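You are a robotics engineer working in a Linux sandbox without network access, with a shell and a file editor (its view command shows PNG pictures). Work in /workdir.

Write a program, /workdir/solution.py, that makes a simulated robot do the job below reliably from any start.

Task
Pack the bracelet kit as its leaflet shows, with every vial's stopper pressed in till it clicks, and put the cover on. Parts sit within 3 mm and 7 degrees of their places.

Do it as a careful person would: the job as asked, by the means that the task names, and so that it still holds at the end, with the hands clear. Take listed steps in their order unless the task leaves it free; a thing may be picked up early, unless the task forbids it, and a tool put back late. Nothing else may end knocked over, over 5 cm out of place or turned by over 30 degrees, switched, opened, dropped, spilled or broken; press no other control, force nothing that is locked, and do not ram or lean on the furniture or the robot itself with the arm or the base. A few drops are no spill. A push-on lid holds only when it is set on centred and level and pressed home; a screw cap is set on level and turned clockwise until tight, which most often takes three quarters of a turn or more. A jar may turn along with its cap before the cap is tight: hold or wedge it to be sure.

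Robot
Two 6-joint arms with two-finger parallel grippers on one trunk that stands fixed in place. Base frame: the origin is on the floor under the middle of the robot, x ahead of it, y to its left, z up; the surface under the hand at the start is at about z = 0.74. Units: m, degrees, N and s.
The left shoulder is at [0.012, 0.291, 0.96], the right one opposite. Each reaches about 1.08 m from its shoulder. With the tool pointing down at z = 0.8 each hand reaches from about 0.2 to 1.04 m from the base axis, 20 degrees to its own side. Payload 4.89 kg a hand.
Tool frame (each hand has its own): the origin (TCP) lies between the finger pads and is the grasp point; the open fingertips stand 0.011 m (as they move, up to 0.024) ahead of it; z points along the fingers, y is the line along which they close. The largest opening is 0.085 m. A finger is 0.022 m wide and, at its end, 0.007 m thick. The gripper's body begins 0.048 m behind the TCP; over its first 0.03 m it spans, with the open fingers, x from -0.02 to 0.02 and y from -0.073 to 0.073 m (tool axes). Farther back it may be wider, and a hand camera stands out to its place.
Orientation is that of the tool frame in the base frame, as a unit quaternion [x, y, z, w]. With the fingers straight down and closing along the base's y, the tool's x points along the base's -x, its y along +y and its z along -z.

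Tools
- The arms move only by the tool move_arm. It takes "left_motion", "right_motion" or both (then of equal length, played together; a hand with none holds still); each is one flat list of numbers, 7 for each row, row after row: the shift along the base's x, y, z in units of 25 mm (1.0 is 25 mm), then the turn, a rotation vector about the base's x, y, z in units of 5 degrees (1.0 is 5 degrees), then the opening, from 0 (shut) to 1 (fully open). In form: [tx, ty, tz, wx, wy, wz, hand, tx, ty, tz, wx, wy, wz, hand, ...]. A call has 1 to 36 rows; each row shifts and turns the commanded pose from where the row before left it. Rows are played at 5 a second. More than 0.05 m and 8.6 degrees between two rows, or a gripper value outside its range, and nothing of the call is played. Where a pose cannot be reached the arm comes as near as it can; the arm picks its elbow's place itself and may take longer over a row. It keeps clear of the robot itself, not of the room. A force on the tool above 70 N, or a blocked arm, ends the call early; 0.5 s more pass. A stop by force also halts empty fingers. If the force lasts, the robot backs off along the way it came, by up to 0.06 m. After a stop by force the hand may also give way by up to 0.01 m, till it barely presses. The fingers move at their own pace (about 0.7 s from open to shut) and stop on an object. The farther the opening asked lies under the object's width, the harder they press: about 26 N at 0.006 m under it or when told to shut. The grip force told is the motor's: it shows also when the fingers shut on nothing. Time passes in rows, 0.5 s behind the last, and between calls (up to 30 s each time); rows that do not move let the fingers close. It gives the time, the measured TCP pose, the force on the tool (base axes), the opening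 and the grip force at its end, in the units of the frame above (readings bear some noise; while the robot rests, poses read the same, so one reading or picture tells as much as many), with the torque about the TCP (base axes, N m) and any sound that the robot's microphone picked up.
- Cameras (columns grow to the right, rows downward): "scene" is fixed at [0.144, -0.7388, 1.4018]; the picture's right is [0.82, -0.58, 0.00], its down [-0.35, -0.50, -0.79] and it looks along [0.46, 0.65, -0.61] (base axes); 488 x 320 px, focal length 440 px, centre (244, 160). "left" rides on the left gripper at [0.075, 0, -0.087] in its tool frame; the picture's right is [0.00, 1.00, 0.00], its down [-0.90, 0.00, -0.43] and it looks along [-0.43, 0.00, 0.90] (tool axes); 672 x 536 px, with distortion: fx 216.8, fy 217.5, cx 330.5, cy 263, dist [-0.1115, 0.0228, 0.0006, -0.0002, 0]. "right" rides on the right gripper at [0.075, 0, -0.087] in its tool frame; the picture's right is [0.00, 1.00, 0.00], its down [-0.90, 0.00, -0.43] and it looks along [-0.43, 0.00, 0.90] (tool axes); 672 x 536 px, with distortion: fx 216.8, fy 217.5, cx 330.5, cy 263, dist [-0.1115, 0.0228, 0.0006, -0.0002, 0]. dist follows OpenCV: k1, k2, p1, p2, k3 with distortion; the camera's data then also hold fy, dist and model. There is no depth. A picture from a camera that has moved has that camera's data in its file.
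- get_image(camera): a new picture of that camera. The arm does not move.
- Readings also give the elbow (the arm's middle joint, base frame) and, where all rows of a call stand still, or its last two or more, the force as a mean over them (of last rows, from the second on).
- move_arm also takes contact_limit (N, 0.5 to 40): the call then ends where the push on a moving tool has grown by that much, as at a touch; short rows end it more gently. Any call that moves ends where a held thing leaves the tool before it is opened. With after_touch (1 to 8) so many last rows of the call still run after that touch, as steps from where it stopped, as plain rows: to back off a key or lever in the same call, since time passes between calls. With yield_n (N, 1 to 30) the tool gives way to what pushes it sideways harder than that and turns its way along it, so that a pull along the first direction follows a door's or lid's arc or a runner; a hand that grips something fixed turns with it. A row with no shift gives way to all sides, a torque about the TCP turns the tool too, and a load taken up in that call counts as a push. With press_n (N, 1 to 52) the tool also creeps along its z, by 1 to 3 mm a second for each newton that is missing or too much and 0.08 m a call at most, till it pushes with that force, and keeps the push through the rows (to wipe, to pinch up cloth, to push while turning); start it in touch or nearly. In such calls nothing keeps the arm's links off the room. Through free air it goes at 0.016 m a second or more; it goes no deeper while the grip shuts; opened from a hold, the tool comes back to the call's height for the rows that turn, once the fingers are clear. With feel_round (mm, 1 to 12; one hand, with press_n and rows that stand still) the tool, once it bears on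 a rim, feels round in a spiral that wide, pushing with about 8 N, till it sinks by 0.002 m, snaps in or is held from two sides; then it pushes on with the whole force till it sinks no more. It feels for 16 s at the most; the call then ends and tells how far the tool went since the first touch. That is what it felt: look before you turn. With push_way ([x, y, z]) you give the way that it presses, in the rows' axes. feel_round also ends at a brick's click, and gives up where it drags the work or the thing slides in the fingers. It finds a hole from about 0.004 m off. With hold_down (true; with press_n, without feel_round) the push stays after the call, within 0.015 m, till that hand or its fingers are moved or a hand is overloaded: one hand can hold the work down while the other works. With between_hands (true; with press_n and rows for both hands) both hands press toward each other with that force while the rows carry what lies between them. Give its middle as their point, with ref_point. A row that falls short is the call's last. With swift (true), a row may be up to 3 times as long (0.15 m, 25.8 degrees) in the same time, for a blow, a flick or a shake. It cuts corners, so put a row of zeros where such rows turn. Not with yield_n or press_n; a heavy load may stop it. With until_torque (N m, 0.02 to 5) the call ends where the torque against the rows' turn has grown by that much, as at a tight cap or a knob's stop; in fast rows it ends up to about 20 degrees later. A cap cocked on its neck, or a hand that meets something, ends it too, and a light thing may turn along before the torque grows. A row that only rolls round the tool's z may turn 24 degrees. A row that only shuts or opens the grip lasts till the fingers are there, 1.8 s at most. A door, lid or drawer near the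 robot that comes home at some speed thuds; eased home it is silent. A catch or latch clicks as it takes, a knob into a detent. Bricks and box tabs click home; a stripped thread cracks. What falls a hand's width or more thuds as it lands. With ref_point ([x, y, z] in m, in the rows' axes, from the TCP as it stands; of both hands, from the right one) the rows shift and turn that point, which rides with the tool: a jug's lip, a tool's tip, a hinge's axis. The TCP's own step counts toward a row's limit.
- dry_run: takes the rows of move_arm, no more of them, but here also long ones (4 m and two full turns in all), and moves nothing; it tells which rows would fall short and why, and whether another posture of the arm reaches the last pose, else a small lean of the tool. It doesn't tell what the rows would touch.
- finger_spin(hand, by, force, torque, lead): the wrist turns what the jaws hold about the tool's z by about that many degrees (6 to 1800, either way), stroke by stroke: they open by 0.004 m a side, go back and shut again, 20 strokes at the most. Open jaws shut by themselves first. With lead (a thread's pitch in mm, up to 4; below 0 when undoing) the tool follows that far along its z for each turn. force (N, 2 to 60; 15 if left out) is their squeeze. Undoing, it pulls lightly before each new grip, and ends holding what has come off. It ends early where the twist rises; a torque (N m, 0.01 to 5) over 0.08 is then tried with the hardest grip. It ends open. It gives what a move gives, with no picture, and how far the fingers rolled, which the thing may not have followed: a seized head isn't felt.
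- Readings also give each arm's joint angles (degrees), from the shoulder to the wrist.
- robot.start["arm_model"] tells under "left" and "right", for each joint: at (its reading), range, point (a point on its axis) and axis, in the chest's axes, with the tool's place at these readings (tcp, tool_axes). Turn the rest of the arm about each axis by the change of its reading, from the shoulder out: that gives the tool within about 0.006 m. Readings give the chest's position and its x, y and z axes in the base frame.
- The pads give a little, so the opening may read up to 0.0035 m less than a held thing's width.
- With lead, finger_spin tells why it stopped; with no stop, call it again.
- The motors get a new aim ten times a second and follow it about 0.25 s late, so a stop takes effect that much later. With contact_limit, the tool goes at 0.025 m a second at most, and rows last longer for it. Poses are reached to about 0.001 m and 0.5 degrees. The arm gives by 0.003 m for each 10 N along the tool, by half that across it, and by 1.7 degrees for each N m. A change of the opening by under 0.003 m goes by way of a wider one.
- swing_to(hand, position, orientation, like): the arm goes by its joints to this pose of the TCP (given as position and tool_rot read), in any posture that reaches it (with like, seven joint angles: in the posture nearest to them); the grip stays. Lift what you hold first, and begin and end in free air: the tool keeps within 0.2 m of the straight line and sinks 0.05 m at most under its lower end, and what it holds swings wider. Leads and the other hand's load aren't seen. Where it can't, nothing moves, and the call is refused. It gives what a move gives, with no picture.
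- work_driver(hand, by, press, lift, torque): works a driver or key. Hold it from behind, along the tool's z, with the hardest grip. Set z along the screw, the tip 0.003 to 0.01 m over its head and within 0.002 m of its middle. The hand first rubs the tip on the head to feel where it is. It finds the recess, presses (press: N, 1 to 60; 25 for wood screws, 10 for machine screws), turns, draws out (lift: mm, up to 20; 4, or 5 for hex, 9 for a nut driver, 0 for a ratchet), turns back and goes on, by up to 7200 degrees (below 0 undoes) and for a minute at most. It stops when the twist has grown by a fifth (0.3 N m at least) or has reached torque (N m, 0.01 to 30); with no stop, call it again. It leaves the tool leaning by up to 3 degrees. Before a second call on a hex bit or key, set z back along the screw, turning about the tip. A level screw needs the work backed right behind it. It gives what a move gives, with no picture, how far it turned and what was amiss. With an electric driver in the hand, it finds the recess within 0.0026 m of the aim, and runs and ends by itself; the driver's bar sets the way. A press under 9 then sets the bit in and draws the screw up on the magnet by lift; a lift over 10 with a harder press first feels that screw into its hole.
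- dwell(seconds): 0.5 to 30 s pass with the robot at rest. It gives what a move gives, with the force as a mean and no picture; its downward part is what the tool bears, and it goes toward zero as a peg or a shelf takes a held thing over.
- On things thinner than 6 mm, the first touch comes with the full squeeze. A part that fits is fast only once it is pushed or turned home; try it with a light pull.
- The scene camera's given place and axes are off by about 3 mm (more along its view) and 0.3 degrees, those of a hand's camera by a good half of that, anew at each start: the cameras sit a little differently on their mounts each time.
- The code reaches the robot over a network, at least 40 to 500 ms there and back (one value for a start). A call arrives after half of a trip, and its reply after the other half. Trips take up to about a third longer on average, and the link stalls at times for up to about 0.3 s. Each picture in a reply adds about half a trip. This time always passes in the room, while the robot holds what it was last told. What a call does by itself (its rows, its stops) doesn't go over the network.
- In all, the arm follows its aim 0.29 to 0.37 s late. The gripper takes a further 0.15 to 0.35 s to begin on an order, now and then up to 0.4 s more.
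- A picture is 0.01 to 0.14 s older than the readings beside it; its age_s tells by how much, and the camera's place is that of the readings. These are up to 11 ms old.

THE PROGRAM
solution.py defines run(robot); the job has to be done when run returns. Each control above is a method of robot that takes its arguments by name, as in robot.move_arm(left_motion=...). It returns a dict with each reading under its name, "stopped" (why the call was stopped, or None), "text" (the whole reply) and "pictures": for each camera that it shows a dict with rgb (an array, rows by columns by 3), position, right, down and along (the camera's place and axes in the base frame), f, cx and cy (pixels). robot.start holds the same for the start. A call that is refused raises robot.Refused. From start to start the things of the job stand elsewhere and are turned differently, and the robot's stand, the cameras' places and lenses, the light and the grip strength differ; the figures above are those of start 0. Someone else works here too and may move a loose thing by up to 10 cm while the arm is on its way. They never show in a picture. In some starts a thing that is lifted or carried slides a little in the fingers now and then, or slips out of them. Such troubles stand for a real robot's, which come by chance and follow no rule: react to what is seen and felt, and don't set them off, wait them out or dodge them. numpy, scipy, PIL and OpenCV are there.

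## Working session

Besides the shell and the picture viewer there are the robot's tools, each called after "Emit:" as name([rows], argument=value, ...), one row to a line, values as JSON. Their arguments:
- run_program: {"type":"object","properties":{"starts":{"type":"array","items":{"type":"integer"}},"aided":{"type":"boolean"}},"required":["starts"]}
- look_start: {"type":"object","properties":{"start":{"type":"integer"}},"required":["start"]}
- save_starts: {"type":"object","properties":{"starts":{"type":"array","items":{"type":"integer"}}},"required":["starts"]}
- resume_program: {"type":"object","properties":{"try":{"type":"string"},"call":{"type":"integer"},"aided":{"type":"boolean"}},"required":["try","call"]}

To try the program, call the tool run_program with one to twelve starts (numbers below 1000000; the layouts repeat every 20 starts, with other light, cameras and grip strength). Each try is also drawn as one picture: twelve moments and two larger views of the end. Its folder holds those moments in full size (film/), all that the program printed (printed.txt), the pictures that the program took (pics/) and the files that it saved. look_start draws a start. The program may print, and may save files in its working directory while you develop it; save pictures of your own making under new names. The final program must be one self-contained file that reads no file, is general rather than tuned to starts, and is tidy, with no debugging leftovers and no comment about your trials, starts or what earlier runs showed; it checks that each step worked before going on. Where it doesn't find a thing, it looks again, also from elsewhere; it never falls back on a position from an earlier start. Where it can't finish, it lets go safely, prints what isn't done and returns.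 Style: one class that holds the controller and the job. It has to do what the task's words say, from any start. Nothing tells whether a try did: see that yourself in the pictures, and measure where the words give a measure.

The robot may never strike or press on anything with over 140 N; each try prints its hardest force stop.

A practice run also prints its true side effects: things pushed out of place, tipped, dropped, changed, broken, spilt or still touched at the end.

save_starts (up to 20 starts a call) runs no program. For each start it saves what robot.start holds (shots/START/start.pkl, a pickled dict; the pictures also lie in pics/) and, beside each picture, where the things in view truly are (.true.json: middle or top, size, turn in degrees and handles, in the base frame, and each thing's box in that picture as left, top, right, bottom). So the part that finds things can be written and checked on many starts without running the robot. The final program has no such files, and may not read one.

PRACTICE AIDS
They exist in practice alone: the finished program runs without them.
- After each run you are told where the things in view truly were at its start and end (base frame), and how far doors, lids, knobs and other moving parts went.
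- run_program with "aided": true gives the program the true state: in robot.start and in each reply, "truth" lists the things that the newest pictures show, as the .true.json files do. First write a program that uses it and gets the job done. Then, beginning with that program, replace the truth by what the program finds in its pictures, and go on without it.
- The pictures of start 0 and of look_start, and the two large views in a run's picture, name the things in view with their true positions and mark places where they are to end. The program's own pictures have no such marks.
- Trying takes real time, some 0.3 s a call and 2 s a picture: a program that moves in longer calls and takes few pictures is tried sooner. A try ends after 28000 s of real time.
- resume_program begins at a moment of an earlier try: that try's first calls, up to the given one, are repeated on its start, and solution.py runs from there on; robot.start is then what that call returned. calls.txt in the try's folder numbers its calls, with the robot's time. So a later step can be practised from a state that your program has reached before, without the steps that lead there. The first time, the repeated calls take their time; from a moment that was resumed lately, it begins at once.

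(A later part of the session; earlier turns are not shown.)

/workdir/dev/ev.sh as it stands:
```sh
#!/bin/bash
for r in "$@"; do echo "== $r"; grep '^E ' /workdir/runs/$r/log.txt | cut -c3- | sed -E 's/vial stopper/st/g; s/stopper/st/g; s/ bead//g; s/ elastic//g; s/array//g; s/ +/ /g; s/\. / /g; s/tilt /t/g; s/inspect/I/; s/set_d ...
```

```bash
cd /workdir && ls runs | tail -8 && W=150 dev/ev.sh 019_start8 019_start11 019_start13 019_start15
```

```text
017_start4
017_start9
018_start22
018_start47
019_start11
019_start13
019_start15
019_start8
== 019_start8

survey #35 19 new [] ODD 
FUMBLE #115 'vial' 'blue' 14 22
FAIL #118 place blue
survey #135 13 new [] ODD {'blue vial [ 470 -221 751] 90'}
FS vial  vial 469 -220 750.0 t90/35 s0.40 vial 452 -160 816.2 t84/39 s0.02 vial 498 -152 826.4 t155/-85 s0.02 vial 448 -118 813.6 t0/0
I #147 blue vial 469 -220 750.0 t90/36 s0.40 TRUE blue vial [ 470 -221 751] t90 | T [36. -0] 'w' 0.0215 | D 470 -222 751.0 t90/-34
I #167 blue vial 469 -222 750.0 t90/-34 s0.41 TRUE blue vial [ 470 -222 751] t90 | T [146. 28] 'w' 0.0216 | D 470 -267 763.0 t0/34
I #188 blue vial 469 -267 762.0 t0/-0 s0.16 TRUE blue vial [ 470 -267 763] t0
FUMBLE #252 'st' 'orange' 7 22
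FAIL #255 place orange
survey #272 9 new [] ODD 
FS st  st 490 276 748.7 t175/109 s0.32 st 452 -105 813.8 t8/-73 s0.09 st 243 -113 751.2 t90/88 s0.08 st 523 -101 815.3 t23/172 s0.06
I #284  st 491 277 749.3 t170/-24 s0.32 TRUE clasp tin [460 277 748] t0 | T [-24. 14] 'w' 0.0215
STOP #290 stopped in row 1 left hand: the held thing left the tool; the commanded pose is now the measured o
set_down #291 None
FAIL #291 stand_up  st 490 276 748.7 t175/109 s0.32
I #304  st 458 -103 811.9 t0/0 s0.08 TRUE red vial [ 459 -120 768] t0
FAIL #304 stand_up  st 452 -105 813.8 t8/-73 s0.09
I #316  st 239 -109 750.0 t77/-1 s0.03 TRUE black reel [365 29 755] t0
FAIL #316 stand_up  st 243 -113 751.2 t90/88 s0.08
FAIL #339 pick left st 429 229 748.5 t0/0 s0.74
survey #357 8 new [' st 429 229 748.5 t0/0 s0.73'] ODD 
I #369  st 429 229 747.9 t0/0 s0.37 TRUE st [433 183 748] t0
FS st  st 435 251 748.1 t180/-180 s0.26 st 243 -114 751.9 t94/79 s0.07 st 242 -227 750.4 t86/-120 s0.07 st 452 -104 816.0 t92/-50 s0.06
I #381  st 435 250 747.5 t180/180 s0.22 TRUE clasp tin [460 277 748] t0 | T [75. 28] 'w' 0.0219
STOP #387 stopped in row 16 left hand: the held thing left the tool; the commanded pose is now the measured 
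FAIL #387 go 
set_down #388 None
FAIL #388 stand_up  st 435 251 748.1 t180/-180 s0.26
I #401  st 239 -111 750.4 t76/-1 s0.03 TRUE black reel [365 29 755] t0
FAIL #401 stand_up  st 243 -114 751.9 t94/79 s0.07
I #413  st 230 -228 750.5 t87/-88 s0.04 TRUE red vial [ 459 -120 768] t0
FAIL #413 stand_up  st 242 -227 750.4 t86/-120 s0.07
survey #498 4 new [' st 370 112 748.5 t0/0 s0.44'] ODD 
I #510  st 370 114 750.3 t64/-93 s0.30 TRUE black reel [365 29 755] t0 | T [87. -0] 'w' 0.0219 | D 365 107 748.5 t0/-148
I #530  st 365 108 747.5 t0/-180 s0.46 TRUE black reel [365 29 755] t0
FUMBLE #537 'st' 'pink' 8 22
FAIL #540 place pink
survey #557 4 new [' st 381 92 748.5 t0/0 s0.72'] ODD 
I #568  st 381 92 747.6 t0/0 s0.48 TRUE black reel [365 29 755] t0
FUMBLE #602 'black' 'black' 18 21
FAIL #605 place black
survey #622 1 new [] ODD 
FS black  black 521 -63 816.6 t6/149 s0.18 black 559 -70 755.0 t90/164 s0.07 black 693 -75 760.5 t122/-86 s0.06 black 511 -143 757.7 t86/-43 s0.04
I #633  black 522 -63 815.6 t2/-169 s0.35 TRUE black reel [523 -63 816] t0 | T [11. -0] 'w' 0.0315 | D 590 -132 755.0 t0/-151
I #653  black 591 -132 754.0 t0/0 s0.50 TRUE black reel [ 592 -133 755] t0
FAIL #656 pick right black 591 -132 755.0 t0/0 s0.50
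survey #673 2 new [' black 590 -132 755.0 t0/0 s0.75'] ODD 
I #685  black 591 -132 754.4 t0/0 s0.48 TRUE black reel [ 592 -133 755] t0
end feels 3 calls 742 pics 235 t 1962.5 cpu 119
== 019_start11

survey #35 19 new [] ODD 
FUMBLE #151 'st' 'red' 12 21
FAIL #154 place red
survey #171 10 new [] ODD {'st [ 423 -109 8] 180'}
FS st  st 270 182 751.9 t82/116 s0.09 st 268 203 750.8 t67/105 s0.08 st 339 -115 750.1 t70/180 s0.05 st 268 -23 750.4 t67/-35 s0.04
I #183  st 289 193 749.3 t0/-180 s0.05 TRUE st [429 169 748] t0
FAIL #183 stand_up  st 270 182 751.9 t82/116 s0.09
I #195  st 251 204 752.1 t88/96 s0.05 TRUE st [429 169 748] t0
FAIL #195 stand_up  st 268 203 750.8 t67/105 s0.08
I #207  st 351 -104 750.0 t74/168 TRUE st [ 423 -109 8] t180
FAIL #207 stand_up  st 339 -115 750.1 t70/180 s0.05
survey #319 3 new [] ODD {'st [ 423 -109 8] 180'}
FS st  st 268 204 750.2 t64/112 s0.08 st 553 -3 814.2 t6/115 s0.08 st 270 184 750.1 t82/115 s0.07 st 339 -117 751.8 t68/-180 s0.06
I #330  st 259 204 750.8 t45/178 s0.03 TRUE teal vial [503 48 768] t0
FAIL #330 stand_up  st 268 204 750.2 t64/112 s0.08
I #342  st 547 -7 814.1 t4/72 s0.09 TRUE orange vial [546 12 768] t0
FAIL #342 stand_up  st 553 -3 814.2 t6/115 s0.08
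I #354  st 288 195 749.2 t0/-0 s0.04 TRUE teal vial [503 48 768] t0
FAIL #354 stand_up  st 270 184 750.1 t82/115 s0.07
survey #372 3 new [] ODD {'st [ 423 -109 8] 180'}
FS st  st 500 -12 811.6 t8/-0 s0.07 st 501 32 812.6 t6/-57 s0.06 st 819 -126 750.5 t26/154 s0.05 st 831 -517 751.6 t74/-126 s0.05
I #383  st 504 -9 814.2 t5/-173 s0.08 TRUE purple vial [504 -27 768] t0
FAIL #383 stand_up  st 500 -12 811.6 t8/-0 s0.07
I #395  st 503 30 814.6 t8/-102 s0.09 TRUE teal vial [503 48 768] t0
FAIL #395 stand_up  st 501 32 812.6 t6/-57 s0.06
I #407  st 821 -117 749.9 t68/177 s0.05 TRUE kit cover [694 -63 783] t0
FAIL #407 stand_up  st 819 -126 750.5 t26/154 s0.05
survey #425 3 new [] ODD {'st [ 423 -109 8] 180'}
FS st  st 301 -476 751.4 t46/88 s0.17 st 219 153 750.5 t68/25 s0.11 st 218 -243 750.4 t82/-100 s0.09 st 739 -41 818.1 t127/-179 s0.09
FAIL #436 go 
I #440  st 313 -492 750.3 t84/-1 s0.03 TRUE st [ 423 -109 8] t180
FAIL #440 stand_up  st 301 -476 751.4 t46/88 s0.17
I #452  st 219 142 751.6 t67/-3 s0.01 TRUE teal vial [503 48 768] t0
FAIL #452 stand_up  st 219 153 750.5 t68/25 s0.11
FAIL #463 go 
FAIL #468 go 
I #469  st 220 -240 749.9 t68/1 s0.03 TRUE st [ 423 -109 8] t180
FAIL #469 stand_up  st 218 -243 750.4 t82/-100 s0.09
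SKIP 'st' 'pink'
FUMBLE #505 'tin' 'black' 9 20
FAIL #508 place black
survey #525 0 new [] ODD {'st [ 423 -109 8] 180' 'clasp tin [605 93 748] 180'}
FS tin  tin 605 92 747.5 t180/180 s0.18 tin 552 -108 785.3 t169/148 s0.10 tin 502 -106 786.7 t163/54 s0.10 tin 542 49 815.7 t95/92 s0.09
I #537  tin 605 93 748.1 t180/0 s0.14 TRUE clasp tin [605 93 748] t180 | T [-45. 28] 'w' 0.0287 | D 495 190 755.0 t90/62
I #559  tin 497 194 754.7 t85/61 s0.14 TRUE clasp tin [496 194 755] t87 | T [-119. 28] 'w' 0.0296 | D 510 220 748.5 t0/152
I #580  tin 511 219 748.2 t3/-106 s0.23 TRUE clasp tin [510 220 748] t0
FUMBLE #602 'cover' 'cover' 1 5
FAIL #605 place_cover 
survey #622 0 new [] ODD {'st [ 423 -109 8] 180'}
end feels 0 calls 640 pics 212 t 1813.0 cpu 122
== 019_start13

survey #35 18 new [] ODD 
FUMBLE #41 'vial' 'red' 15 20
FAIL #44 place red
survey #61 18 new ['green vial 414 209 763.0 t0/0 s0.40'] ODD {'red vial [660 83 751] 90'}
I #73 green vial 414 209 762.6 t0/-180 s0.16 TRUE green vial [414 210 763] t0
FS vial  vial 661 82 750.0 t90/-115 s0.39 vial 711 336 764.4 t170/-151 s0.04 vial 624 83 809.4 t95/-104 s0.03 vial 626 45 807.0 t152/28 s0.03
I #85 red vial 661 83 750.7 t90/-114 s0.42 TRUE red vial [660 83 751] t90 | T [21. 28] 'w' 0.0217 | D 475 -22 763.0 t0/-173
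I #106 red vial 475 -23 762.2 t0/-180 s0.22 TRUE red vial [474 -22 763] t0
FUMBLE #165 'vial' 'teal' 9 15
FAIL #168 place teal
survey #185 14 new [] ODD {'teal vial [589 303 751] 90'}
FS vial  vial 590 303 750.0 t90/62 s0.37 vial 719 11 763.4 t171/74 s0.07 vial 756 124 829.6 t143/-33 s0.05 vial 763 147 817.3 t86/-83 s0.05
I #197 teal vial 590 303 750.0 t90/61 s0.40 TRUE teal vial [589 303 751] t90 | T [-119. 28] 'w' 0.022 | D 550 353 763.0 t0/129
I #218 teal vial 550 352 763.0 t0/0 s0.23 TRUE teal vial [550 352 763] t0
FUMBLE #251 'vial' 'purple' 13 21
FAIL #254 place purple
survey #271 12 new [] ODD {'purple vial [665 262 751] 90'}
FS vial  vial 665 262 750.0 t90/69 s0.33 vial 641 235 791.2 t110/62 s0.03 vial 619 242 812.8 t90/-108 s0.02 vial 621 213 814.3 t90/71 s0.01
I #283 purple vial 665 262 750.9 t90/69 s0.40 TRUE purple vial [665 262 751] t90 | T [-111. 28] 'w' 0.022 | D 535 308 763.0 t0/-15
I #305 purple vial 535 308 763.4 t0/0 s0.18 TRUE purple vial [535 308 763] t0
end feels 0 calls 494 pics 159 t 1146.1 cpu 78
== 019_start15

survey #35 18 new [] ODD 
survey #94 16 new [] ODD 
FS vial 
survey #111 16 new [] ODD 
FS vial  vial 452 190 763.4 t47/55 s0.01 vial 453 200 766.4 t31/-27 vial 482 177 752.0 t90/-163 s0.00 vial 452 141 764.1 t50/61 s0.00
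survey #128 16 new [] ODD 
FS vial  vial 470 146 763.7 t169/131 vial 446 188 765.0 t35/-89 s0.00
SKIP 'vial' 'green'
FUMBLE #134 'vial' 'teal' 16 19
FAIL #137 place teal
survey #154 15 new [] ODD {'teal vial [712 145 751] 90'}
FS vial  vial 712 144 750.1 t90/-1 s0.37 vial 754 195 766.1 t148/-129 s0.10 vial 756 -25 762.8 t131/155 s0.08 vial 812 138 816.0 t90/-91 s0.07
I #166 teal vial 713 145 750.5 t90/-1 s0.40 TRUE teal vial [712 145 751] t90 | T [-1. 0] 'w' 0.0218 | D 535 210 751.0 t90/36
I #186 teal vial 536 209 750.7 t90/36 s0.40 TRUE teal vial [535 209 751] t90 | T [-144. 28] 'w' 0.0215 | D 535 210 763.0 t0/-150
I #208 teal vial 535 210 763.4 t0/0 s0.19 TRUE teal vial [535 210 763] t0
STOP #216 stopped in row 10 left hand: the held thing left the tool; the commanded pose is now the measured 
FAIL #216 go 
FAIL #218 place teal
survey #236 15 new [] ODD {'teal vial [523 238 751] 90'}
FS vial  vial 524 237 750.3 t90/24 s0.35 vial 814 151 820.8 t109/-85 s0.08 vial 816 172 814.0 t90/89 s0.07 vial 750 188 828.9 t175/174 s0.06
I #248 teal vial 524 238 750.7 t90/20 s0.43 TRUE teal vial [523 238 751] t90 | T [-145. 28] 'w' 0.0216
STOP #256 stopped in row 1 left hand: the held thing left the tool; the commanded pose is now the measured o
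set_down #257 None
FAIL #257 stand_up teal vial 524 237 750.3 t90/24 s0.35
I #267 teal vial 814 145 829.3 t165/40 s0.06 TRUE kit cover [781 84 783] t0
FAIL #267 stand_up teal vial 814 151 820.8 t109/-85 s0.08
I #278 teal vial 816 170 814.0 t90/90 s0.06 TRUE purple vial [776 243 763] t0
FAIL #278 stand_up teal vial 816 172 814.0 t90/89 s0.07
survey #296 15 new [] ODD {'teal vial [559 247 751] 90'}
FS vial  vial 560 247 750.1 t90/32 s0.41 vial 757 195 766.1 t164/-82 s0.14 vial 950 -23 755.3 t77/0 s0.10 vial 801 168 828.5 t145/-16 s0.08
I #308 teal vial 560 248 750.6 t90/29 s0.40 TRUE teal vial [559 247 751] t90 | T [-151. 28] 'w' 0.0221 | D 535 255 763.0 t0/-176
I #330 teal vial 537 255 763.0 t0/0 s0.17 TRUE teal vial [536 255 763] t0
SKIP 'vial' 'teal'
FAIL #381 pick left st 709 375 748.5 t0/0 s0.71
survey #398 12 new [' st 640 325 748.5 t0/0 s0.73'] ODD 
FUMBLE #457 'st' 'purple' 5 20
FAIL #460 place purple
survey #477 7 new [] ODD 
FUMBLE #498 'st' 'pink' 15 23
FAIL #501 place pink
survey #518 5 new [] ODD 
FS st  st 616 -7 768.0 t0/0 s0.47 st 617 -7 764.7 t0/-0 s0.28 st 644 306 750.6 t92/-50 s0.26 st 672 118 815.3 t16/108 s0.06
I #530  st 616 -7 768.2 t0/0 s0.51 TRUE pink vial [620 59 768] t0 | T [ 0. -0] 'w' 0.022 | D 610 -75 748.5 t0/41
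I #550  st 611 -77 747.7 t0/-180 s0.53 TRUE pink vial [620 59 768] t0
STOP #572 stopped in row 11 left hand: the held thing left the tool; the commanded pose is now the measured 
FAIL #572 go 
FAIL #574 place white
survey #592 5 new [' white 534 136 755.0 t0/0 s0.89'] ODD 
I #604  white 534 136 755.0 t0/180 s0.49 TRUE white reel [534 136 755] t0
STOP #626 stopped in row 18 right hand: the held thing left the tool; the commanded pose is now the measured
FAIL #626 go 
FAIL #628 place black
survey #645 5 new [' black 745 -132 755.0 t0/0 s0.67'] ODD 
I #657  black 747 -132 754.4 t0/0 s0.48 TRUE black reel [ 745 -131 755] t0
FAIL #660 pick right black 747 -132 755.0 t0/0 s0.48
survey #677 5 new [' black 746 -132 755.0 t0/0 s0.71'] ODD 
I #689  black 746 -132 754.4 t0/0 s0.47 TRUE black reel [ 745 -131 755] t0
FUMBLE #710 'tin' 'black' 8 19
FAIL #713 place black
survey #730 4 new [' tin 668 264 748.5 t0/0 s0.64' ' st 644 305 748.5 t0/0 s0.40'] ODD 
I #742  tin 668 263 748.4 t0/0 s0.25 TRUE clasp tin [667 263 748] t0
end feels 1 calls 771 pics 267 t 2167.1 cpu 175
```

```bash
cd /workdir && grep -n "seen" runs/019_start15/log.txt | head -3 | cut -c1-1400; echo; grep -n -A60 "> pick_cover" runs/019_start8/log.txt | cut -c1-260 | head -90
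```

```text
113:  seen ['< white 526 139 755.0 tilt 0/0 s0.88>', '< stopper 565 324 748.5 tilt 0/0 s0.74>', '< stopper 602 245 748.5 tilt 0/0 s0.73>', '< black 751 -202 755.0 tilt 0/0 s0.73>', '<orange vial 519 248 763.0 tilt 0/0 s0.72>', '< stopper 558 -121 748.5 tilt 0/0 s0.71>', '< stopper 709 374 748.5 tilt 0/0 s0.71>', '< stopper 545 -79 748.5 tilt 0/0 s0.71>', '< stopper 712 279 748.5 tilt 0/0 s0.71>', '<pink vial 528 60 763.0 tilt 0/0 s0.69>', '< stopper 519 -198 748.5 tilt 0/0 s0.67>', '<blue vial 506 -23 763.0 tilt 0/0 s0.67>', '<purple vial 776 242 763.0 tilt 0/0 s0.66>', '< tin 664 289 748.5 tilt 0/0 s0.65>', '< stopper 455 7 748.5 tilt 0/0 s0.63>', '<teal vial 491 348 763.0 tilt 0/0 s0.62>', '<yellow vial 751 -74 763.0 tilt 0/0 s0.62>', '<red vial 709 -152 763.0 tilt 0/0 s0.62>'] [ 775.9   83.3 1593.6]
308:  seen ['< white 526 139 755.0 tilt 0/0 s0.89>', '< black 751 -202 755.0 tilt 0/0 s0.74>', '< stopper 566 324 748.5 tilt 0/0 s0.74>', '< stopper 602 245 748.5 tilt 0/0 s0.73>', '< stopper 558 -121 748.5 tilt 0/0 s0.72>', '< stopper 545 -78 748.5 tilt 0/0 s0.72>', '< stopper 709 374 748.5 tilt 0/0 s0.71>', '<pink vial 528 60 763.0 tilt 0/0 s0.70>', '< stopper 712 279 748.5 tilt 0/0 s0.70>', '<blue vial 506 -23 763.0 tilt 0/0 s0.68>', '< stopper 519 -198 748.5 tilt 0/0 s0.68>', '<purple vial 776 242 763.0 tilt 0/0 s0.67>', '< stopper 455 7 748.5 tilt 0/0 s0.65>', '< tin 664 289 748.5 tilt 0/0 s0.64>', '<teal vial 491 348 763.0 tilt 0/0 s0.64>', '<green vial 466 172 763.0 tilt 0/0 s0.42>'] [ 775.7   83.5 1594.1]
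353:  seen ['< white 526 139 755.0 tilt 0/0 s0.89>', '< stopper 712 279 748.5 tilt 0/0 s0.73>', '< stopper 565 324 748.5 tilt 0/0 s0.72>', '< stopper 558 -121 748.5 tilt 0/0 s0.72>', '< stopper 602 245 748.5 tilt 0/0 s0.72>', '< stopper 546 -78 748.5 tilt 0/0 s0.72>', '< stopper 709 375 748.5 tilt 0/0 s0.72>', '< black 753 -202 755.0 tilt 0/0 s0.70>', '<purple vial 776 242 763.0 tilt 0/0 s0.70>', '<blue vial 506 -23 763.0 tilt 0/0 s0.66>', '< stopper 519 -198 748.5 tilt 0/0 s0.66>', '< tin 664 289 748.5 tilt 0/0 s0.65>', '< stopper 455 7 748.5 tilt 0/0 s0.64>', '<teal vial 491 349 763.0 tilt 0/0 s0.60>', '<pink vial 528 60 763.0 tilt 0/0 s0.50>', '<green vial 468 172 763.0 tilt 0/0 s0.44>'] [ 776.    83.2 1593.8]

2160:  > pick_cover () #713
2161-  > go (left,[716.1  31.8 930.   -9.1   0. ]) #713
2162-    #714 t1903 left [717.4  31.4 929.5] err [ 1.3 -0.5 -0.5] rot [ 0.11 -0.    0.07] yaw -1 pitch 0 F [-0.4, 0.4, -0.3] M [-0.01, 0.01, -0.04] w 0.0382  
2163-  < go True
2164-    pic #715 left pick_cover
2165-       fit_cover ([ 641.1   32.5 1535.9],0.8040) -> ([ 641.1   32.7 1562.4],[1000. 1000. 1000. 1000.])
2166-  > go (left,[641.1  32.7 930.   -8.4   0. ],[641.1  32.7 872.   -8.4   0. ]) #715
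2167-    #716 t1906 left [641.4  32.8 871.9] err [ 0.3  0.  -0.1] rot [ 0.11 -0.12  0.02] yaw -0 pitch 0 F [0.5, 1.1, -0.1] M [0.0, -0.01, 0.03] w 0.0382  
2168-  < go True
2169-    #717 t1909 left [641.1  33.3 831.7] err [ 0.   0.5 -0.3] rot [ 0.11 -0.11  0.02] yaw -0 pitch 0 F [0.2, 0.5, 0.3] M [-0.01, 0.02, 0.03] w 0.0382 {'contact_limit': 5} 
2170-    pic #718 left pick_cover
2171-       fit_cover ([ 641.1   32.7 1562.4],0.8040) -> ([ 640.6   33.3 1568.6],[275. 950. 775. 200.])
2172-  > grip (left,{kind=cover colour=None middle=[ 0.   0.  91.7] axis=[   -0.    -0. -1000.] width=0.0220}) #718
2173-    #719 t1911 left [641.1  33.3 831.9] err [ 0.   0.5 -0.1] rot [ 0.11 -0.11  0.02] yaw -0 pitch 0 F [0.3, 0.6, 0.1] M [-0.04, -0.01, 0.01] w 0.0219  
2174-  < grip True
2175-  < pick_cover True
2176-  > place_cover () #719
2177-  > go (left,[641.1  32.8 922.7  -8.4   0.1]) #719
2178-    #720 t1913 left [640.9  32.3 922.7] err [-0.2 -0.5 -0. ] rot [-0.11  0.23  0.02] yaw -0 pitch 0 F [-0.3, 0.1, -0.7] M [-0.01, -0.01, -0.02] w 0.0219  
2179-  < go True
2180-  > go (left,[ 598.3  -73.4  922.7 -279.6    0. ]) #720
2181-    #721 t1916 left [598.2 -75.  922.8] err [-0.2 -1.5  0.1] rot [-0.1   0.13 -0.08] yaw -16 pitch 0 F [-0.8, -0.4, -1.5] M [0.02, -0.02, -0.01] w 0.0219  
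2182-  < go True
2183-      TRUE kit cover [-0.9  0.3 48.8] tilt 0
2184-    pic #722 left place_cover
2185-       fit_cover ([ 598.2  -75.  1289.8],0.8951) -> ([ 597.5  -76.3 1298. ],[875. 150. 925. 150.])
2186-  > refit_tray (view) #722
2187-       fit_tray ([ 502.2  -45.8 1291.2],(3,2)) -> ([ 502.2  -45.8 1291.2],0)
2188-       fit_tray ([ 502.2  -45.8 1291.2],(1.5000,1)) -> ([ 502.   -45.6 1291.1],166)
2189-  < refit_tray True
2190-  > go (left,[ 502.7  -44.3  922.7 -287.8    0. ],[ 502.7  -44.3  900.7 -287.8    0. ]) #722
2191-    #723 t1919 left [502.6 -43.8 900.4] err [-0.1  0.5 -0.3] rot [-0.23  0.03 -0.06] yaw -16 pitch 0 F [-0.4, -0.3, -0.5] M [0.01, 0.0, 0.02] w 0.0215  
2192-  < go True
2193-    #724 t1922 left [502.9 -43.5 855.3] err [0.2 0.8 0. ] rot [-0.21  0.15 -0.06] yaw -16 pitch 0 F [0.4, 0.5, -0.9] M [0.01, -0.04, 0.01] w 0.0215 {'contact_limit': 4} ["stopped in row 14 (left hand): the force on the tool changed by as much as was asked
2194-  > go (left,[ 502.7  -44.3  922.7 -287.9    0. ]) #724
2195-    #725 t1924 left [502.5 -43.4 923.2] err [-0.2  0.9  0.5] rot [-0.23  0.03 -0.06] yaw -16 pitch 0 F [0.1, 0.9, -0.7] M [0.02, 0.01, 0.01] w 0.0215  
2196-  < go True
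2197-  > go (left,[ 583.7  -69.1  922.7 -279.7    0. ]) #725
2198-    #726 t1926 left [583.4 -69.1 924.3] err [-0.3 -0.   1.6] rot [ 0.    0.   -0.19] yaw -16 pitch 0 F [0.1, -0.3, -0.4] M [0.02, -0.01, 0.01] w 0.0215  
2199-  < go True
2200-      TRUE kit cover [-0.5  0.3 53.3] tilt 1
2201-    pic #727 left place_cover
2202-       fit_cover ([ 583.4  -69.1 1287.9],0.8966) -> ([ 583.5  -65.  1295. ],[325. 875. 900.  50.])
2203-  > refit_tray (view) #727
2204-       fit_tray ([ 502.   -45.6 1291.1],(3,2)) -> ([ 502.   -45.6 1289.6],137)
2205-       fit_tray ([ 502.   -45.6 1289.6],(1.5000,1)) -> ([ 502.   -45.6 1289.1],159)
2206-  < refit_tray True
2207-  > go (left,[ 501.9  -49.7  922.7 -288.9    0. ],[ 501.9  -49.7  900.7 -288.9    0. ]) #727
2208-    #728 t1929 left [502.4 -49.7 900.8] err [ 0.5 -0.   0.1] rot [-0.02 -0.11 -0.13] yaw -17 pitch 0 F [0.1, 0.3, -1.0] M [0.0, -0.03, -0.03] w 0.0215  
2209-  < go True
2210-    #729 t1933 left [502.3 -50.6 856.4] err [ 0.3 -0.9  0. ] rot [ 0.08 -0.24 -0.13] yaw -17 pitch 0 F [1.1, -0.3, 2.1] M [0.04, -0.04, -0.03] w 0.0215 {'contact_limit': 4} ["stopped in row 14 (left hand): the force on the tool changed by as much as was a
2211-  > go (left,[ 502.   -49.7  922.7 -289.     0.1]) #729
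2212-    #730 t1935 left [502.1 -49.8 922.3] err [ 0.1 -0.1 -0.4] rot [-0.02 -0.11 -0.13] yaw -17 pitch 0 F [0.3, 0.5, -1.2] M [0.03, -0.03, -0.02] w 0.0215  
2213-  < go True
2214-  > go (left,[ 569.2  -65.   922.7 -281.7    0. ]) #730
2215-    #731 t1937 left [569.4 -65.3 921.4] err [ 0.1 -0.3 -1.3] rot [ 0.    0.   -0.07] yaw -16 pitch 0 F [-0.3, 0.7, -0.7] M [-0.01, 0.0, -0.02] w 0.0215  
2216-  < go True
2217-      TRUE kit cover [-0.5  0.5 52.4] tilt 0
2218-    pic #732 left place_cover
2219-       fit_cover ([ 569.4  -65.3 1287.9],0.8937) -> ([ 566.9  -69.4 1295.9],[875. 250. 900.  25.])
2220-  > refit_tray (view) #732
```

```bash
cd /workdir && sed -n 1,300p dev/vis.py
```

```text
from collections import Counter
from itertools import product
from types import SimpleNamespace

import cv2
import numpy as np
from scipy.ndimage import gaussian_filter1d, maximum_filter
from scipy.optimize import least_squares, linear_sum_assignment
from scipy.spatial.transform import Rotation

MM = 0.001
UP = np.array([0.0, 0.0, 1.0])
FULL_OPENING = 0.085

# The tray, in its own frame: x runs toward the reel holes, y toward the leaflet's back row.
TRAY_HALF = np.array([111, 48]) * MM
BLOCK_HALF = np.array([106, 43]) * MM
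TRAY_TOP = 20 * MM
BACK_ROW = ("red", "orange", "yellow", "green")
FRONT_ROW = ("teal", "blue", "purple", "pink")
REELS = ("white", "black")
HOLES = {name: np.array([x, y]) * MM
         for row, y in ((BACK_ROW + ("black",), 21), (FRONT_ROW + ("white",), -21))
         for name, x in zip(row, (-85, -47, -9, 29, 72))}
RING_RADIUS = {name: (20.8 if name in REELS else 15.8) * MM for name in HOLES}
RING_COLOUR = dict(red=(200, 60, 50), orange=(240, 135, 55), yellow=(235, 200, 65),
                   green=(70, 130, 60), black=(50, 48, 45), teal=(70, 150, 140),
                   blue=(70, 100, 165), purple=(125, 85, 150), pink=(235, 155, 165),
                   white=(235, 235, 228))
WOOD_COLOUR = (195, 155, 110)
BEAD_HUE = dict(red=(0.68, 0.44), orange=(0.40, 0.70), yellow=(0.13, 0.80), green=(-0.30, 0.17),
                teal=(-0.42, -0.24), blue=(-0.18, -0.42), purple=(0.21, -0.29), pink=(0.31, 0.09))
BEAD_LEVEL = 36 * MM
VIAL_BORE = 8.8 * MM
COVER_HALF = np.array([109.8, 46.8]) * MM
COVER_TOP = 64 * MM
KNOB_RADIUS, KNOB_TOP = 11 * MM, 86 * MM
HOLE_FLOOR, PLATE_TOP = 5 * MM, 4 * MM
TABLE = 0.74
TRAVEL = 0.90
HANDS = ("left", "right")
PARK = {"left": (0.45, 0.52), "right": (0.45, -0.52)}
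REACH = 0.88
WORK_AREA = ((0.55, 0.0), (0.25, 0.35))
SPARE_AREA = ((-0.03, 0.0), (0.12, 0.27))
CAMERA_BEHIND = 0.075
CAMERA_BOX = np.array([(0.03, -0.045, -0.11), (0.11, 0.045, -0.06)])
WRIST_BOXES = np.array([[(-0.04, -0.045, -0.19), (0.04, 0.045, -0.075)], [(-0.06, -0.07, -0.31), (0.06, 0.07, -0.19)]])
FINGER_HALF = 11 * MM
PITCH_RANGE = np.radians([-66, 28.5])

# The round parts: radius, height, the radius of what marks their top, how much of them sinks
# into the part below, and how far down from the top the fingers take them.
KINDS = {kind: SimpleNamespace(**dict(zip(("radius", "height", "mark", "plug", "grip"), np.multiply(mm, MM))))
         for kind, mm in dict(vial=(11, 46, 11, 0, 16), stopper=(11, 17, 11, 7, 8), white=(16, 30, 16, 0, 11),
                              black=(16, 30, 16, 0, 11), tin=(15, 17, 12, 0, 11)).items()}

# Each kind's profile from the middle of its foot to the middle of its top: the radius and the
# height (mm) of each corner, and the paint of the stretch that leads to it.
PAINTS = ("beads", "pale", "dark", "metal", "lid")
PROFILES = dict(
    vial=((11, 0, "beads"), (11, 36, "beads"), (11, 46, "pale"), (8.8, 46, "pale"), (0, 46, "beads")),
    stopper=((8.25, 0, "pale"), (8.25, 7, "pale"), (11, 7, "pale"), (11, 17, "pale"), (0, 17, "pale")),
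    tin=((15, 0, "metal"), (15, 17, "metal"), (12, 17, "metal"), (0, 17, "lid")),
    **{kind: ((16, 0, paint), (16, 2, paint), (14.5, 2, paint), (14.5, 28, paint), (16, 28, paint),
              (16, 30, paint), (0, 30, paint)) for kind, paint in zip(REELS, ("pale", "dark"))})

# The leaflet's steps before the cover: which kind of part goes to which hole.
STEPS = ([(kind, colour) for kind in ("vial", "stopper") for colour in BACK_ROW + FRONT_ROW]
         + [("white", "white"), ("black", "black"), ("tin", "black")])


def turn2(angle):
    c, s = np.cos(angle), np.sin(angle)
    return np.array([[c, -s], [s, c]])


def at_height(xy, z):
    xy = np.asarray(xy, float)
    return np.concatenate([xy, np.full(xy.shape[:-1] + (1,), z)], -1)


def to_base(pose, xy):
    """Points of a flat frame (x, y, angle) in the base frame."""
    return pose[:2] + np.asarray(xy) @ turn2(pose[2]).T


def covers(pose, half, xy):
    return (np.abs((xy - pose[:2]) @ turn2(pose[2])) < half).all(-1)


def unit(vectors):
    return vectors / (np.linalg.norm(vectors, axis=-1, keepdims=True) + 1e-12)


def ramp(values, zero, one):
    return np.clip((values - zero) / (one - zero), 0, 1)


def spokes(n):
    a = np.linspace(0, 2 * np.pi, n, endpoint=False)
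    return np.stack([np.cos(a), np.sin(a), 0 * a], -1)


def fingertips(opening):
    """How far the fingertips stand ahead of the TCP."""
    return 0.024 - 0.013 * (opening / FULL_OPENING) ** 3


def hand_boxes(opening):
    """Boxes (low and high corner, tool frame) that enclose the gripper at this opening."""
    g, tip = opening / 2, fingertips(opening)
    boxes = [((-0.038, -0.042, -0.075), (0.038, 0.042, -0.066)),
             ((-0.021, -0.04, -0.075), (0.021, 0.04, -0.048))]
    for side in (-1, 1):
        for x, across, (z0, z1) in (
                (0.011, (g, g + 0.0075), (tip - 0.038, tip)),
                (0.011, (g + 0.005, g + 0.013), (tip - 0.038, tip - 0.006)),
                (0.014, (g + 0.004, g + 0.028), (tip - 0.055, tip - 0.036)),
                (0.019, (g / 2 + 0.004, g / 2 + 0.042), (-0.06, tip - 0.05)),
                (0.019, (0.03, g / 4 + 0.064), (-0.08, -0.046))):
            y0, y1 = sorted(side * y for y in across)
            boxes.append(((-x, y0, z0), (x, y1, z1)))
    return np.array(boxes)


def corners(low, high):
    """Points spread over a box."""
    return low + np.stack(np.meshgrid(*[np.linspace(0, 1, 4)] * 3), -1).reshape(-1, 3) * (high - low)


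def cylinder(xy, radius, foot, top):
    return np.concatenate([at_height(xy, z) + radius * spokes(16) for z in (foot, top)])


def make_view(picture, tcp, tool, opening):
    """A picture with its lens, its reported place, and a mask of what the gripper leaves free."""
    u, _, vt = np.linalg.svd(np.array([picture["right"], picture["down"], picture["along"]]))
    view = SimpleNamespace(
        rgb=np.asarray(picture["rgb"], np.float32), gain=np.ones(3),
        reported=(np.array(picture["position"], float), u @ vt),
        focal=np.array([picture["f"], picture.get("fy", picture["f"])], float),
        centre=np.array([picture["cx"], picture["cy"]], float),
        dist=np.array(picture.get("dist", np.zeros(5)), float))
    view.origin, view.axes = view.reported
    view.free = np.pad(np.ones(np.subtract(view.rgb.shape[:2], 4), np.uint8), 2)
    return masked(view, [tcp + tool.apply(corners(*box)) for box in hand_boxes(opening)])


def masked(view, solids):
    """The view without what these convex solids, each given by points, hide."""
    blocked = np.zeros_like(view.free)
    for points in solids:
        pixels = np.int32(np.clip(project(view, points), -3000, 3000).round())
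        cv2.fillConvexPoly(blocked, cv2.convexHull(pixels), 1)
    return SimpleNamespace(**{**vars(view), "free": view.free & ~cv2.dilate(blocked, None)})


def remounted(view, mount):
    """The view with its camera shifted and turned by mount (in the camera's axes)."""
    origin, axes = view.reported
    return SimpleNamespace(**{**vars(view), "origin": origin + mount[:3] @ axes,
                              "axes": Rotation.from_rotvec(mount[3:]).as_matrix().T @ axes})


def project(view, points):
    c = (points - view.origin) @ view.axes.T
    x, y = (c[..., i] / np.maximum(c[..., 2], 1e-3) for i in (0, 1))
    k1, k2, p1, p2, k3 = view.dist
    r2 = x * x + y * y
    g = 1 + r2 * (k1 + r2 * (k2 + r2 * k3))
    bent = np.stack([x * g + 2 * p1 * x * y + p2 * (r2 + 2 * x * x),
                     y * g + p1 * (r2 + 2 * y * y) + 2 * p2 * x * y], -1)
    return np.clip(view.centre + view.focal * bent, -1e4, 1e4)


def rays(view, pixels):
    (fx, fy), (cx, cy) = view.focal, view.centre
    flat = cv2.undistortPointsIter(np.asarray(pixels, float).reshape(-1, 1, 2),
                                   np.array([[fx, 0, cx], [0, fy, cy], [0, 0, 1]]),
                                   view.dist, None, None, (3, 30, 1e-8))
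    return at_height(flat.reshape(-1, 2), 1.0)


def on_plane(view, directions, z):
    """Where rays (in the camera's axes) meet the level plane at z."""
    d = directions @ view.axes
    return view.origin + d * ((z - view.origin[2]) / d[:, 2])[:, None]


def sample(view, points):
    """Colours at a 2-D array of points, and whether each is in plain view."""
    uv = project(view, points).astype(np.float32)
    return (cv2.remap(view.rgb, uv, None, cv2.INTER_LINEAR, borderMode=cv2.BORDER_REPLICATE),
            cv2.remap(view.free, uv, None, cv2.INTER_NEAREST) > 0)


def level_grid(middle, half, step):
    x, y = (np.arange(-round(h / step), round(h / step) + 1) * step for h in half)
    return np.asarray(middle)[:2] + np.stack(np.meshgrid(x, y, indexing="ij"), -1)


def tone(rgb):
    """Log colour, in which a shadow only adds a constant."""
    return np.log(np.asarray(rgb, np.float32) + 12)


def hue(rgb):
    """Two colour coordinates that do not change with brightness."""
    return tone(rgb) @ np.array([[0.707, 0.408], [-0.707, 0.408], [0, -0.816]], np.float32)


def any_change(rgb):
    """A feature that falls along each line wherever the colour changes."""
    slope = np.gradient(gaussian_filter1d(rgb, 2, axis=1), axis=1)
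    return -np.cumsum(np.linalg.norm(slope, axis=-1), axis=1) / 200


def find_edges(view, points, normals, reach, feature):
    """Along each normal, the steepest fall of the feature: its ray, offset and strength."""
    step = 0.15 * MM
    s = np.arange(-round(reach / step) - 6, round(reach / step) + 7) * step
    line = points[:, None] + normals[:, None] * s[:, None]
    rgb, seen = sample(view, line)
    fall = -gaussian_filter1d(feature(rgb), 2.5, axis=1, order=1)[:, 6:-6] * MM / step
    best = fall.argmax(1)
    rows = np.arange(len(points))
    good = seen[:, 3:-3].all(1) & (best > 0) & (best < fall.shape[1] - 1)
    strength = np.where(good, fall[rows, best], 0)
    return rays(view, project(view, line[rows, best + 6])), s[best + 6], strength


def tray_pattern(angle, step):
    """The tray's top as seen from above, and its outline."""
    xy = level_grid((0, 0), (0.114, 0.114), step / 2) @ turn2(angle)
    rgb = np.full(xy.shape[:2] + (3,), WOOD_COLOUR, np.float32)
    for name, hole in HOLES.items():
        r = np.linalg.norm(xy - hole, axis=-1)
        rgb[r < RING_RADIUS[name]] = RING_COLOUR[name]
        rgb[r < RING_RADIUS[name] - 3.5 * MM] = np.multiply(WOOD_COLOUR, 0.55)
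    inside = (np.abs(xy) < BLOCK_HALF - 2 * MM).all(-1)
    return cv2.GaussianBlur(rgb, (0, 0), 2)[::2, ::2], inside[::2, ::2]


def spot_tray(view, middle, half):
    """The best match of the tray's pattern in a region: its pose and its score (up to 1)."""
    def features(rgb):
        return np.dstack([hue(rgb), 0.35 * tone(rgb).mean(-1)])

    step = 2.5 * MM
    grid = level_grid(middle, np.add(half, 0.114), step)
    rgb, seen = sample(view, at_height(grid, TABLE + TRAY_TOP))
    image = features(rgb)
    image = (image - cv2.GaussianBlur(image, (0, 0), 4)) * seen[..., None]
    power = (image ** 2).sum(-1)
    best = (None, 0.0)
    for angle in np.radians(np.arange(-180, 180, 3)):
        rgb, inside = tray_pattern(angle, step)
        pattern = features(rgb)
        pattern = (pattern - cv2.GaussianBlur(pattern, (0, 0), 4)) * inside[..., None]
        match = cv2.matchTemplate(image, pattern / np.linalg.norm(pattern), cv2.TM_CCORR)
        energy = cv2.matchTemplate(power, np.float32(inside), cv2.TM_CCORR)
        score = match / np.sqrt(np.maximum(energy, 0) + 2)
        i, j = np.unravel_index(score.argmax(), score.shape)
        if score[i, j] > best[1]:
            best = (np.array([*grid[i + len(inside) // 2, j + len(inside) // 2], angle]), score[i, j])
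    return best


def ring_edges(view, pose, reach):
    """Rays to the outer edges of the coloured rings, with each ray's hole and ring radius."""
    out = spokes(40)
    found = []
    for name, hole in HOLES.items():
        contrast = np.subtract(RING_COLOUR[name], WOOD_COLOUR, dtype=float)
        weights = contrast / (contrast @ contrast)
        points = at_height(to_base(pose, hole), TABLE + TRAY_TOP) + out * RING_RADIUS[name]
        directions, _, strength = find_edges(view, points, out, reach, lambda c: c @ weights)
        good = strength > 0.1
        found.append(np.c_[directions, np.tile([*hole, RING_RADIUS[name]], (len(out), 1))][good])
    return np.concatenate(found)


def ring_misfit(view, pose, edges):
    points = on_plane(view, edges[:, :3], TABLE + TRAY_TOP)[:, :2]
    return (np.linalg.norm(points - to_base(pose, edges[:, 3:5]), axis=1) - edges[:, 5]) / MM


def robust_fit(misfit, start, scale=0.25):
    """Least squares that disregards stray edges; misfits are in millimetres."""
    return least_squares(misfit, start, loss="cauchy", f_scale=scale, x_scale=MM, max_nfev=40)


def fit_tray(view, pose, reaches=(4, 2, 1)):
    """The tray's pose refined from a guess, and how many ring edges agree with it."""
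    for reach in reaches:
        edges = ring_edges(view, pose, reach * MM)
        if len(edges) < 20:
            return pose, 0
        fit = robust_fit(lambda p: ring_misfit(view, p, edges), pose, reach / 4)
```

```bash
cd /workdir && sed -n 300,540p dev/vis.py; grep -n -A45 "def place_cover" dev/ctl_v1.py | head -60
```

```text
        fit = robust_fit(lambda p: ring_misfit(view, p, edges), pose, reach / 4)
        pose = fit.x
    return pose, int((np.abs(fit.fun) < 0.4).sum())


def top_feature(kind, rgb):
    """A picture in which the top of a pale part, or the tin's red, stands out as brighter."""
    if kind == "tin":
        return tone(rgb[..., 0]) - tone(rgb[..., 1])
    return tone(rgb.min(-1))


def top_scores(kind, rgb, step):
    """How much each place of a picture rectified at a part's height looks like its top."""
    radius = KINDS[kind].mark
    offsets = level_grid((0, 0), (radius + 4 * MM,) * 2, step)
    r = np.linalg.norm(offsets, axis=-1) + 1e-9
    nx, ny = offsets[..., 0] / r, offsets[..., 1] / r

    def mean_over(image, area, weight=1.0):
        return cv2.filter2D(image, -1, np.float32(area / area.sum() * weight))

    def band(at):
        return np.exp(-0.5 * ((r - at) / (0.8 * MM)) ** 2)

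    # The black reel's glossy top may look darker or paler than what is round it.
    image = tone(rgb) if kind == "black" else top_feature(kind, rgb)[..., None]
    image = cv2.GaussianBlur(image, (0, 0), 0.7).reshape(image.shape)
    gx, gy = (g * np.float32(MM / step) for g in np.gradient(image, axis=(0, 1)))
    size = np.sqrt((gx * gx + gy * gy).mean(-1)) + 0.04
    rough = 0.8 * np.maximum(mean_over(1 - 0.04 / size, r < radius - 3.5 * MM) - 0.2, 0)
    if kind == "black":
        power = (size - 0.04) ** 2 + 0.02 ** 2
        return (mean_over((gx * gx - gy * gy).mean(-1) / power, band(radius), nx * nx - ny * ny)
                + mean_over((2 * gx * gy).mean(-1) / power, band(radius), 2 * nx * ny) - rough)

    def falling(at):
        return -(mean_over(gx[..., 0] / size, band(at), nx) + mean_over(gy[..., 0] / size, band(at), ny))

    if kind == "vial":
        ring = 1.3 * np.minimum(falling(radius + 0.5 * MM), 0.1 - falling(radius - 2.8 * MM))
        glare = 0.55 * falling(radius + 0.5 * MM) * (cv2.blur(rgb.min(-1), (5, 5)) > 170)
        return np.maximum(ring, glare)
    return falling(radius) - rough


def make_part(kind, middle, axis, score=0.0, colour=None):
    """A round part by its middle, and its axis from foot to top."""
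    return SimpleNamespace(kind=kind, colour=colour, xy=middle[:2], z=middle[2], axis=axis, score=score)


def same_part(one, other):
    return one.kind == other.kind and np.linalg.norm(one.xy - other.xy) < 5 * MM


def find_parts(views, middle, half, kinds=tuple(KINDS), step=1.25 * MM):
    """Places where the top of a part shows at its height in the views that see it, best first."""
    grid = level_grid(middle, half, step)
    found = []
    for kind in kinds:
        z = TABLE + KINDS[kind].height
        disc = np.linalg.norm(level_grid((0, 0), (KINDS[kind].mark + MM,) * 2, step), axis=-1)
        disc = np.uint8(disc <= KINDS[kind].mark + MM)
        total, weight = np.zeros((2,) + grid.shape[:2])
        for view in views:
            rgb, seen = sample(view, at_height(grid, z))
            whole = cv2.erode(np.uint8(seen), disc) > 0
            slant = np.linalg.norm(grid - view.origin[:2], axis=-1) / (view.origin[2] - z)
            w = whole / (1 + slant ** 2) ** 2
            total += w * top_scores(kind, rgb, step)
            weight += w
        score = total / (weight + 0.1)
        peaks = (score == maximum_filter(score, int(0.02 / step))) & (score > 0.25)
        found += [make_part(kind, at_height(grid[i, j], (TABLE + z) / 2), UP, score[i, j])
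                  for i, j in np.argwhere(peaks)]
    kept = []
    for part in sorted(found, key=lambda p: -p.score):
        if all(np.linalg.norm(part.xy - other.xy) > 0.018 for other in kept):
            kept.append(part)
            if part.kind in REELS:
                part.kind = reel_colour(views, part.xy)
    return kept


def bead_hue(views, xy):
    """The colour of a vial's beads, seen through its mouth in the views with the least glare."""
    disc = level_grid((0, 0), (7 * MM, 7 * MM), MM).reshape(-1, 2)
    beads = xy + disc[np.linalg.norm(disc, axis=1) < 7.2 * MM]
    level, top = TABLE + BEAD_LEVEL, TABLE + KINDS["vial"].height
    hues = []
    for view in views:
        mouth = beads + (view.origin[:2] - beads) * (top - level) / (view.origin[2] - level)
        rgb, seen = sample(view, at_height(beads, level)[None])
        seen = seen[0] & (np.linalg.norm(mouth - xy, axis=1) < 6.8 * MM)
        if seen.sum() > 15:
            hues.append(hue(np.median(rgb[0][seen], 0) / view.gain))
    hues.sort(key=lambda h: -np.linalg.norm(h))
    return np.median(hues[:(len(hues) + 1) // 2], 0) if hues else np.zeros(2)


def hue_misfit(seen, colour):
    """How unlike the beads of that colour a hue is; under 3 for a match."""
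    ratio = (complex(*seen) + 1e-6) / complex(*BEAD_HUE[colour])
    return np.hypot(np.angle(ratio, deg=True) / 7, np.log(abs(ratio)) / 0.4)


def reel_colour(views, xy):
    """Black or white, by how bright the reel's top and wound side look."""
    brightness = []
    for view in views:
        toward = view.origin[:2] - xy
        points = [at_height(level_grid(xy, (8 * MM, 8 * MM), 2 * MM), TABLE + KINDS["white"].height)]
        if np.linalg.norm(toward) > 0.3 * (view.origin[2] - TABLE):
            side = xy + 15 * MM * toward / np.linalg.norm(toward)
            points.append(np.array([[at_height(side, TABLE + h * MM) for h in range(8, 24)]]))
        for rgb, seen in (sample(view, p) for p in points):
            if seen.all():
                brightness.append(tone(np.median(rgb / view.gain)))
    return "white" if brightness and np.mean(brightness) > tone(90) else "black"


def colour_gain(views, pose):
    """A camera's brightness and colour cast, from the wood along the tray's middle."""
    line = at_height(to_base(pose, np.linspace((-0.09, 0), (0.04, 0), 30)), TABLE + TRAY_TOP)
    samples = [sample(view, line[None]) for view in views]
    return np.median(np.concatenate([rgb[seen] for rgb, seen in samples]), 0) / WOOD_COLOUR


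def fit_top(view, kind, xy, z, reaches=(2.5, 1.2)):
    """The middle of a part's top, refined from a guess, and the share of its outline seen."""
    out = spokes(48)
    feature = {"black": any_change, "tin": lambda rgb: (rgb[..., 0] - rgb[..., 1]) / 100}.get(
        kind, lambda rgb: rgb.min(-1) / 200)
    circles = [(KINDS[kind].mark, 1)] + [(VIAL_BORE, -1)] * (kind == "vial")
    xy = np.asarray(xy, float)
    for reach in reaches:
        edges = []
        for index, (radius, way) in enumerate(circles):
            directions, _, strength = find_edges(view, at_height(xy, z) + out * radius, way * out,
                                                 reach * MM, feature)
            edges += [(*point[:2], index, spoke) for spoke, point in enumerate(on_plane(view, directions, z))
                      if strength[spoke] > 0.012]
        if len(edges) < 8:
            return xy, 0.0
        edges, radii = np.array(edges), np.array(circles)[:, 0]

        def misfit(p):
            off = np.linalg.norm(edges[:, :2] - p[:2], axis=1) - p[2:][edges[:, 2].astype(int)]
            return np.r_[off, p[2:] - radii] / MM

        fit = robust_fit(misfit, np.r_[xy, radii], reach / 6)
        xy, agreeing = fit.x[:2], np.abs(fit.fun[:len(edges)]) < 0.35
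    return xy, len(set(edges[agreeing, 3])) / len(out)


def fit_mount(views, pose):
    """The camera's mounting error and the tray's pose that make several views agree."""
    mount = np.zeros(6)
    poses = [fit_tray(view, pose, reaches=(5, 2.5))[0] for view in views]
    for reach in (1.5, 1):
        edges = [ring_edges(remounted(v, mount), p, reach * MM) for v, p in zip(views, poses)]

        def misfit(x):
            return np.concatenate([ring_misfit(remounted(v, x[3:]), x[:3], e)
                                   for v, e in zip(views, edges)] + [x[3:6] / 0.003, x[6:] / 0.005])

        fit = robust_fit(misfit, robust_fit(misfit, np.r_[pose, mount], 1.0).x, 0.4)
        pose, mount, poses = fit.x[:3], fit.x[3:], [fit.x[:3]] * len(views)
    return pose, mount, np.median(np.abs(fit.fun))


def tealness(rgb):
    """About 1 on the cover, in light or shade, and about 0 elsewhere."""
    red, green, blue = np.moveaxis(rgb, -1, 0)
    return (np.minimum(green, 1.15 * blue) - red) / (green + red + 20) / 0.35


def spot_cover(view, middle, half):
    """The best match of the cover's top in a region: its pose and its score (up to 1)."""
    step = 3 * MM
    grid = level_grid(middle, np.add(half, 0.135), step)
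    rgb, seen = sample(view, at_height(grid, TABLE + COVER_TOP))
    image = np.float32((np.clip(tealness(rgb) * 2.5 - 0.5, 0, 1) * 2 - 1) * seen)
    best = (None, 0.0)
    for angle in np.radians(np.arange(0, 180, 4)):
        xy = level_grid((0, 0), (0.135, 0.135), step) @ turn2(angle)
        inside = (np.abs(xy) < COVER_HALF).all(-1)
        around = (np.abs(xy) < COVER_HALF + 0.015).all(-1) & ~inside
        pattern = np.float32(0.7 * inside / inside.sum() - 0.3 * around / around.sum())
        score = cv2.matchTemplate(image, pattern, cv2.TM_CCORR)
        i, j = np.unravel_index(score.argmax(), score.shape)
        if score[i, j] > best[1]:
            best = (np.array([*grid[i + len(xy) // 2, j + len(xy) // 2], angle]), score[i, j])
    return best


def square_cover(view, pose, top):
    """A rough pose of the cover, shifted and turned to where opposite edges of its top both show."""
    step, reach = 0.5 * MM, 24
    xy = level_grid((0, 0), COVER_HALF + reach * step, step)
    best = (-1.0, pose)
    for angle in pose[2] + np.radians(np.arange(-4, 4.1, 0.5)):
        rgb, seen = sample(view, at_height(to_base(np.r_[pose[:2], angle], xy), top))
        image = cv2.GaussianBlur(tone(rgb), (0, 0), 1)
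        total, shift = 0.0, np.zeros(2)
        for axis in (0, 1):
            slope = np.minimum(np.linalg.norm(np.gradient(image, axis=axis), axis=-1), 0.04) * seen
            profile = np.moveaxis(slope, axis, 0)[:, reach:-reach].mean(1)
            both = gaussian_filter1d(profile[:2 * reach + 1] + profile[-2 * reach - 1:], 1)
            total, shift[axis] = total + both.max(), (both.argmax() - reach) * step
        if total > best[0]:
            best = (total, np.r_[to_base(np.r_[pose[:2], angle], shift), angle])
    return best[1]


def fit_cover(view, pose, top):
    """The cover's pose refined on the edges of its top, and the share of each that agrees."""
    pose = square_cover(view, pose, top)
    for reach in (2.5, 1.3):
        sides = []
        for axis, sign in ((0, 1), (0, -1), (1, 1), (1, -1)):
            xy = np.zeros((40, 2))
            xy[:, axis] = sign * COVER_HALF[axis]
            xy[:, 1 - axis] = np.linspace(-0.95, 0.95, 40) * COVER_HALF[1 - axis]
            out = np.tile(at_height(sign * turn2(pose[2])[:, axis], 0), (40, 1))
            directions, _, strength = find_edges(view, at_height(to_base(pose, xy), top), out,
                                                 reach * MM, any_change)
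            sides.append((axis, sign, on_plane(view, directions, top)[strength > 0.012, :2]))

        def misfits(p):
            return [(sign * ((points - p[:2]) @ turn2(p[2]))[:, axis] - COVER_HALF[axis]) / MM
                    for axis, sign, points in sides]

        pose = robust_fit(lambda p: np.concatenate(misfits(p) + [(p - pose) * 10]), pose, reach / 4).x
    return pose, np.array([(np.abs(m) < 0.8).sum() / 40 for m in misfits(pose)])
442:    def place_cover(self, held):
443-        hand = held.hand
444-        carry, seat = TABLE + KNOB_TOP + held.below + 0.005, TABLE + PLATE_TOP + held.below
445-        for _ in range(4):
446-            yaw = self.cover_yaw(self.tray)
447-            self.go(hand, self.above(hand, carry))
448-            view = self.look_from(hand, self.tray[:2] + 0.025 * heading(yaw), carry, yaw)
449-            at = pose_of(self.position(hand), self.tool(hand))
450-            pose, shares = fit_cover(view, np.r_[at[:2], at[3] + np.pi / 2], at[2] - held.below + COVER_TOP)
451-            if not self.refit_tray(view):
452-                continue
453-            offset = (pose[:2] - at[:2]) @ turn2(at[3])
454-            yaw = self.cover_yaw(self.tray) - (pose[2] - np.pi / 2 - at[3])
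455-            xy = self.tray[:2] - turn2(yaw) @ offset
456-            self.go(hand, pose_at(xy, carry, yaw), pose_at(xy, seat + 0.065, yaw))
457-            self.lower(hand, seat - 1.5 * MM, force=4)
458-            if self.position(hand)[2] < seat + 2.5 * MM:
459-                break
460-        self.play(hand, [], opening=2 * KNOB_RADIUS + 16 * MM)
461-        view = self.look_from(hand, self.tray[:2], 0.93, yaw)
462-        pose, shares = fit_cover(view, self.tray, TABLE + PLATE_TOP + COVER_TOP)
463-        return shares.mean() > 0.7 and np.linalg.norm(pose[:2] - self.tray[:2]) < 3 * MM
464-
465-    def close_kit(self):
466-        for attempt in range(5):
467-            held = self.pick_cover() if self.cover is not None else None
468-            if held:
469-                if self.place_cover(held):
470-                    return
471-                raise RuntimeError("the cover is not home")
472-            self.survey(attempt)
473-        raise RuntimeError("the cover was not found")
474-
475-    # The job
476-
477-    def run(self):
478-        try:
479-            self.find_tray()
480-            for hand in HANDS:
481-                self.calibrate(hand)
482-            self.survey()
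483-            for kind, name in STEPS:
484-                self.pack(kind, name)
485-            self.close_kit()
486-            print("The kit is packed and covered.")
487-        except RuntimeError as trouble:
```

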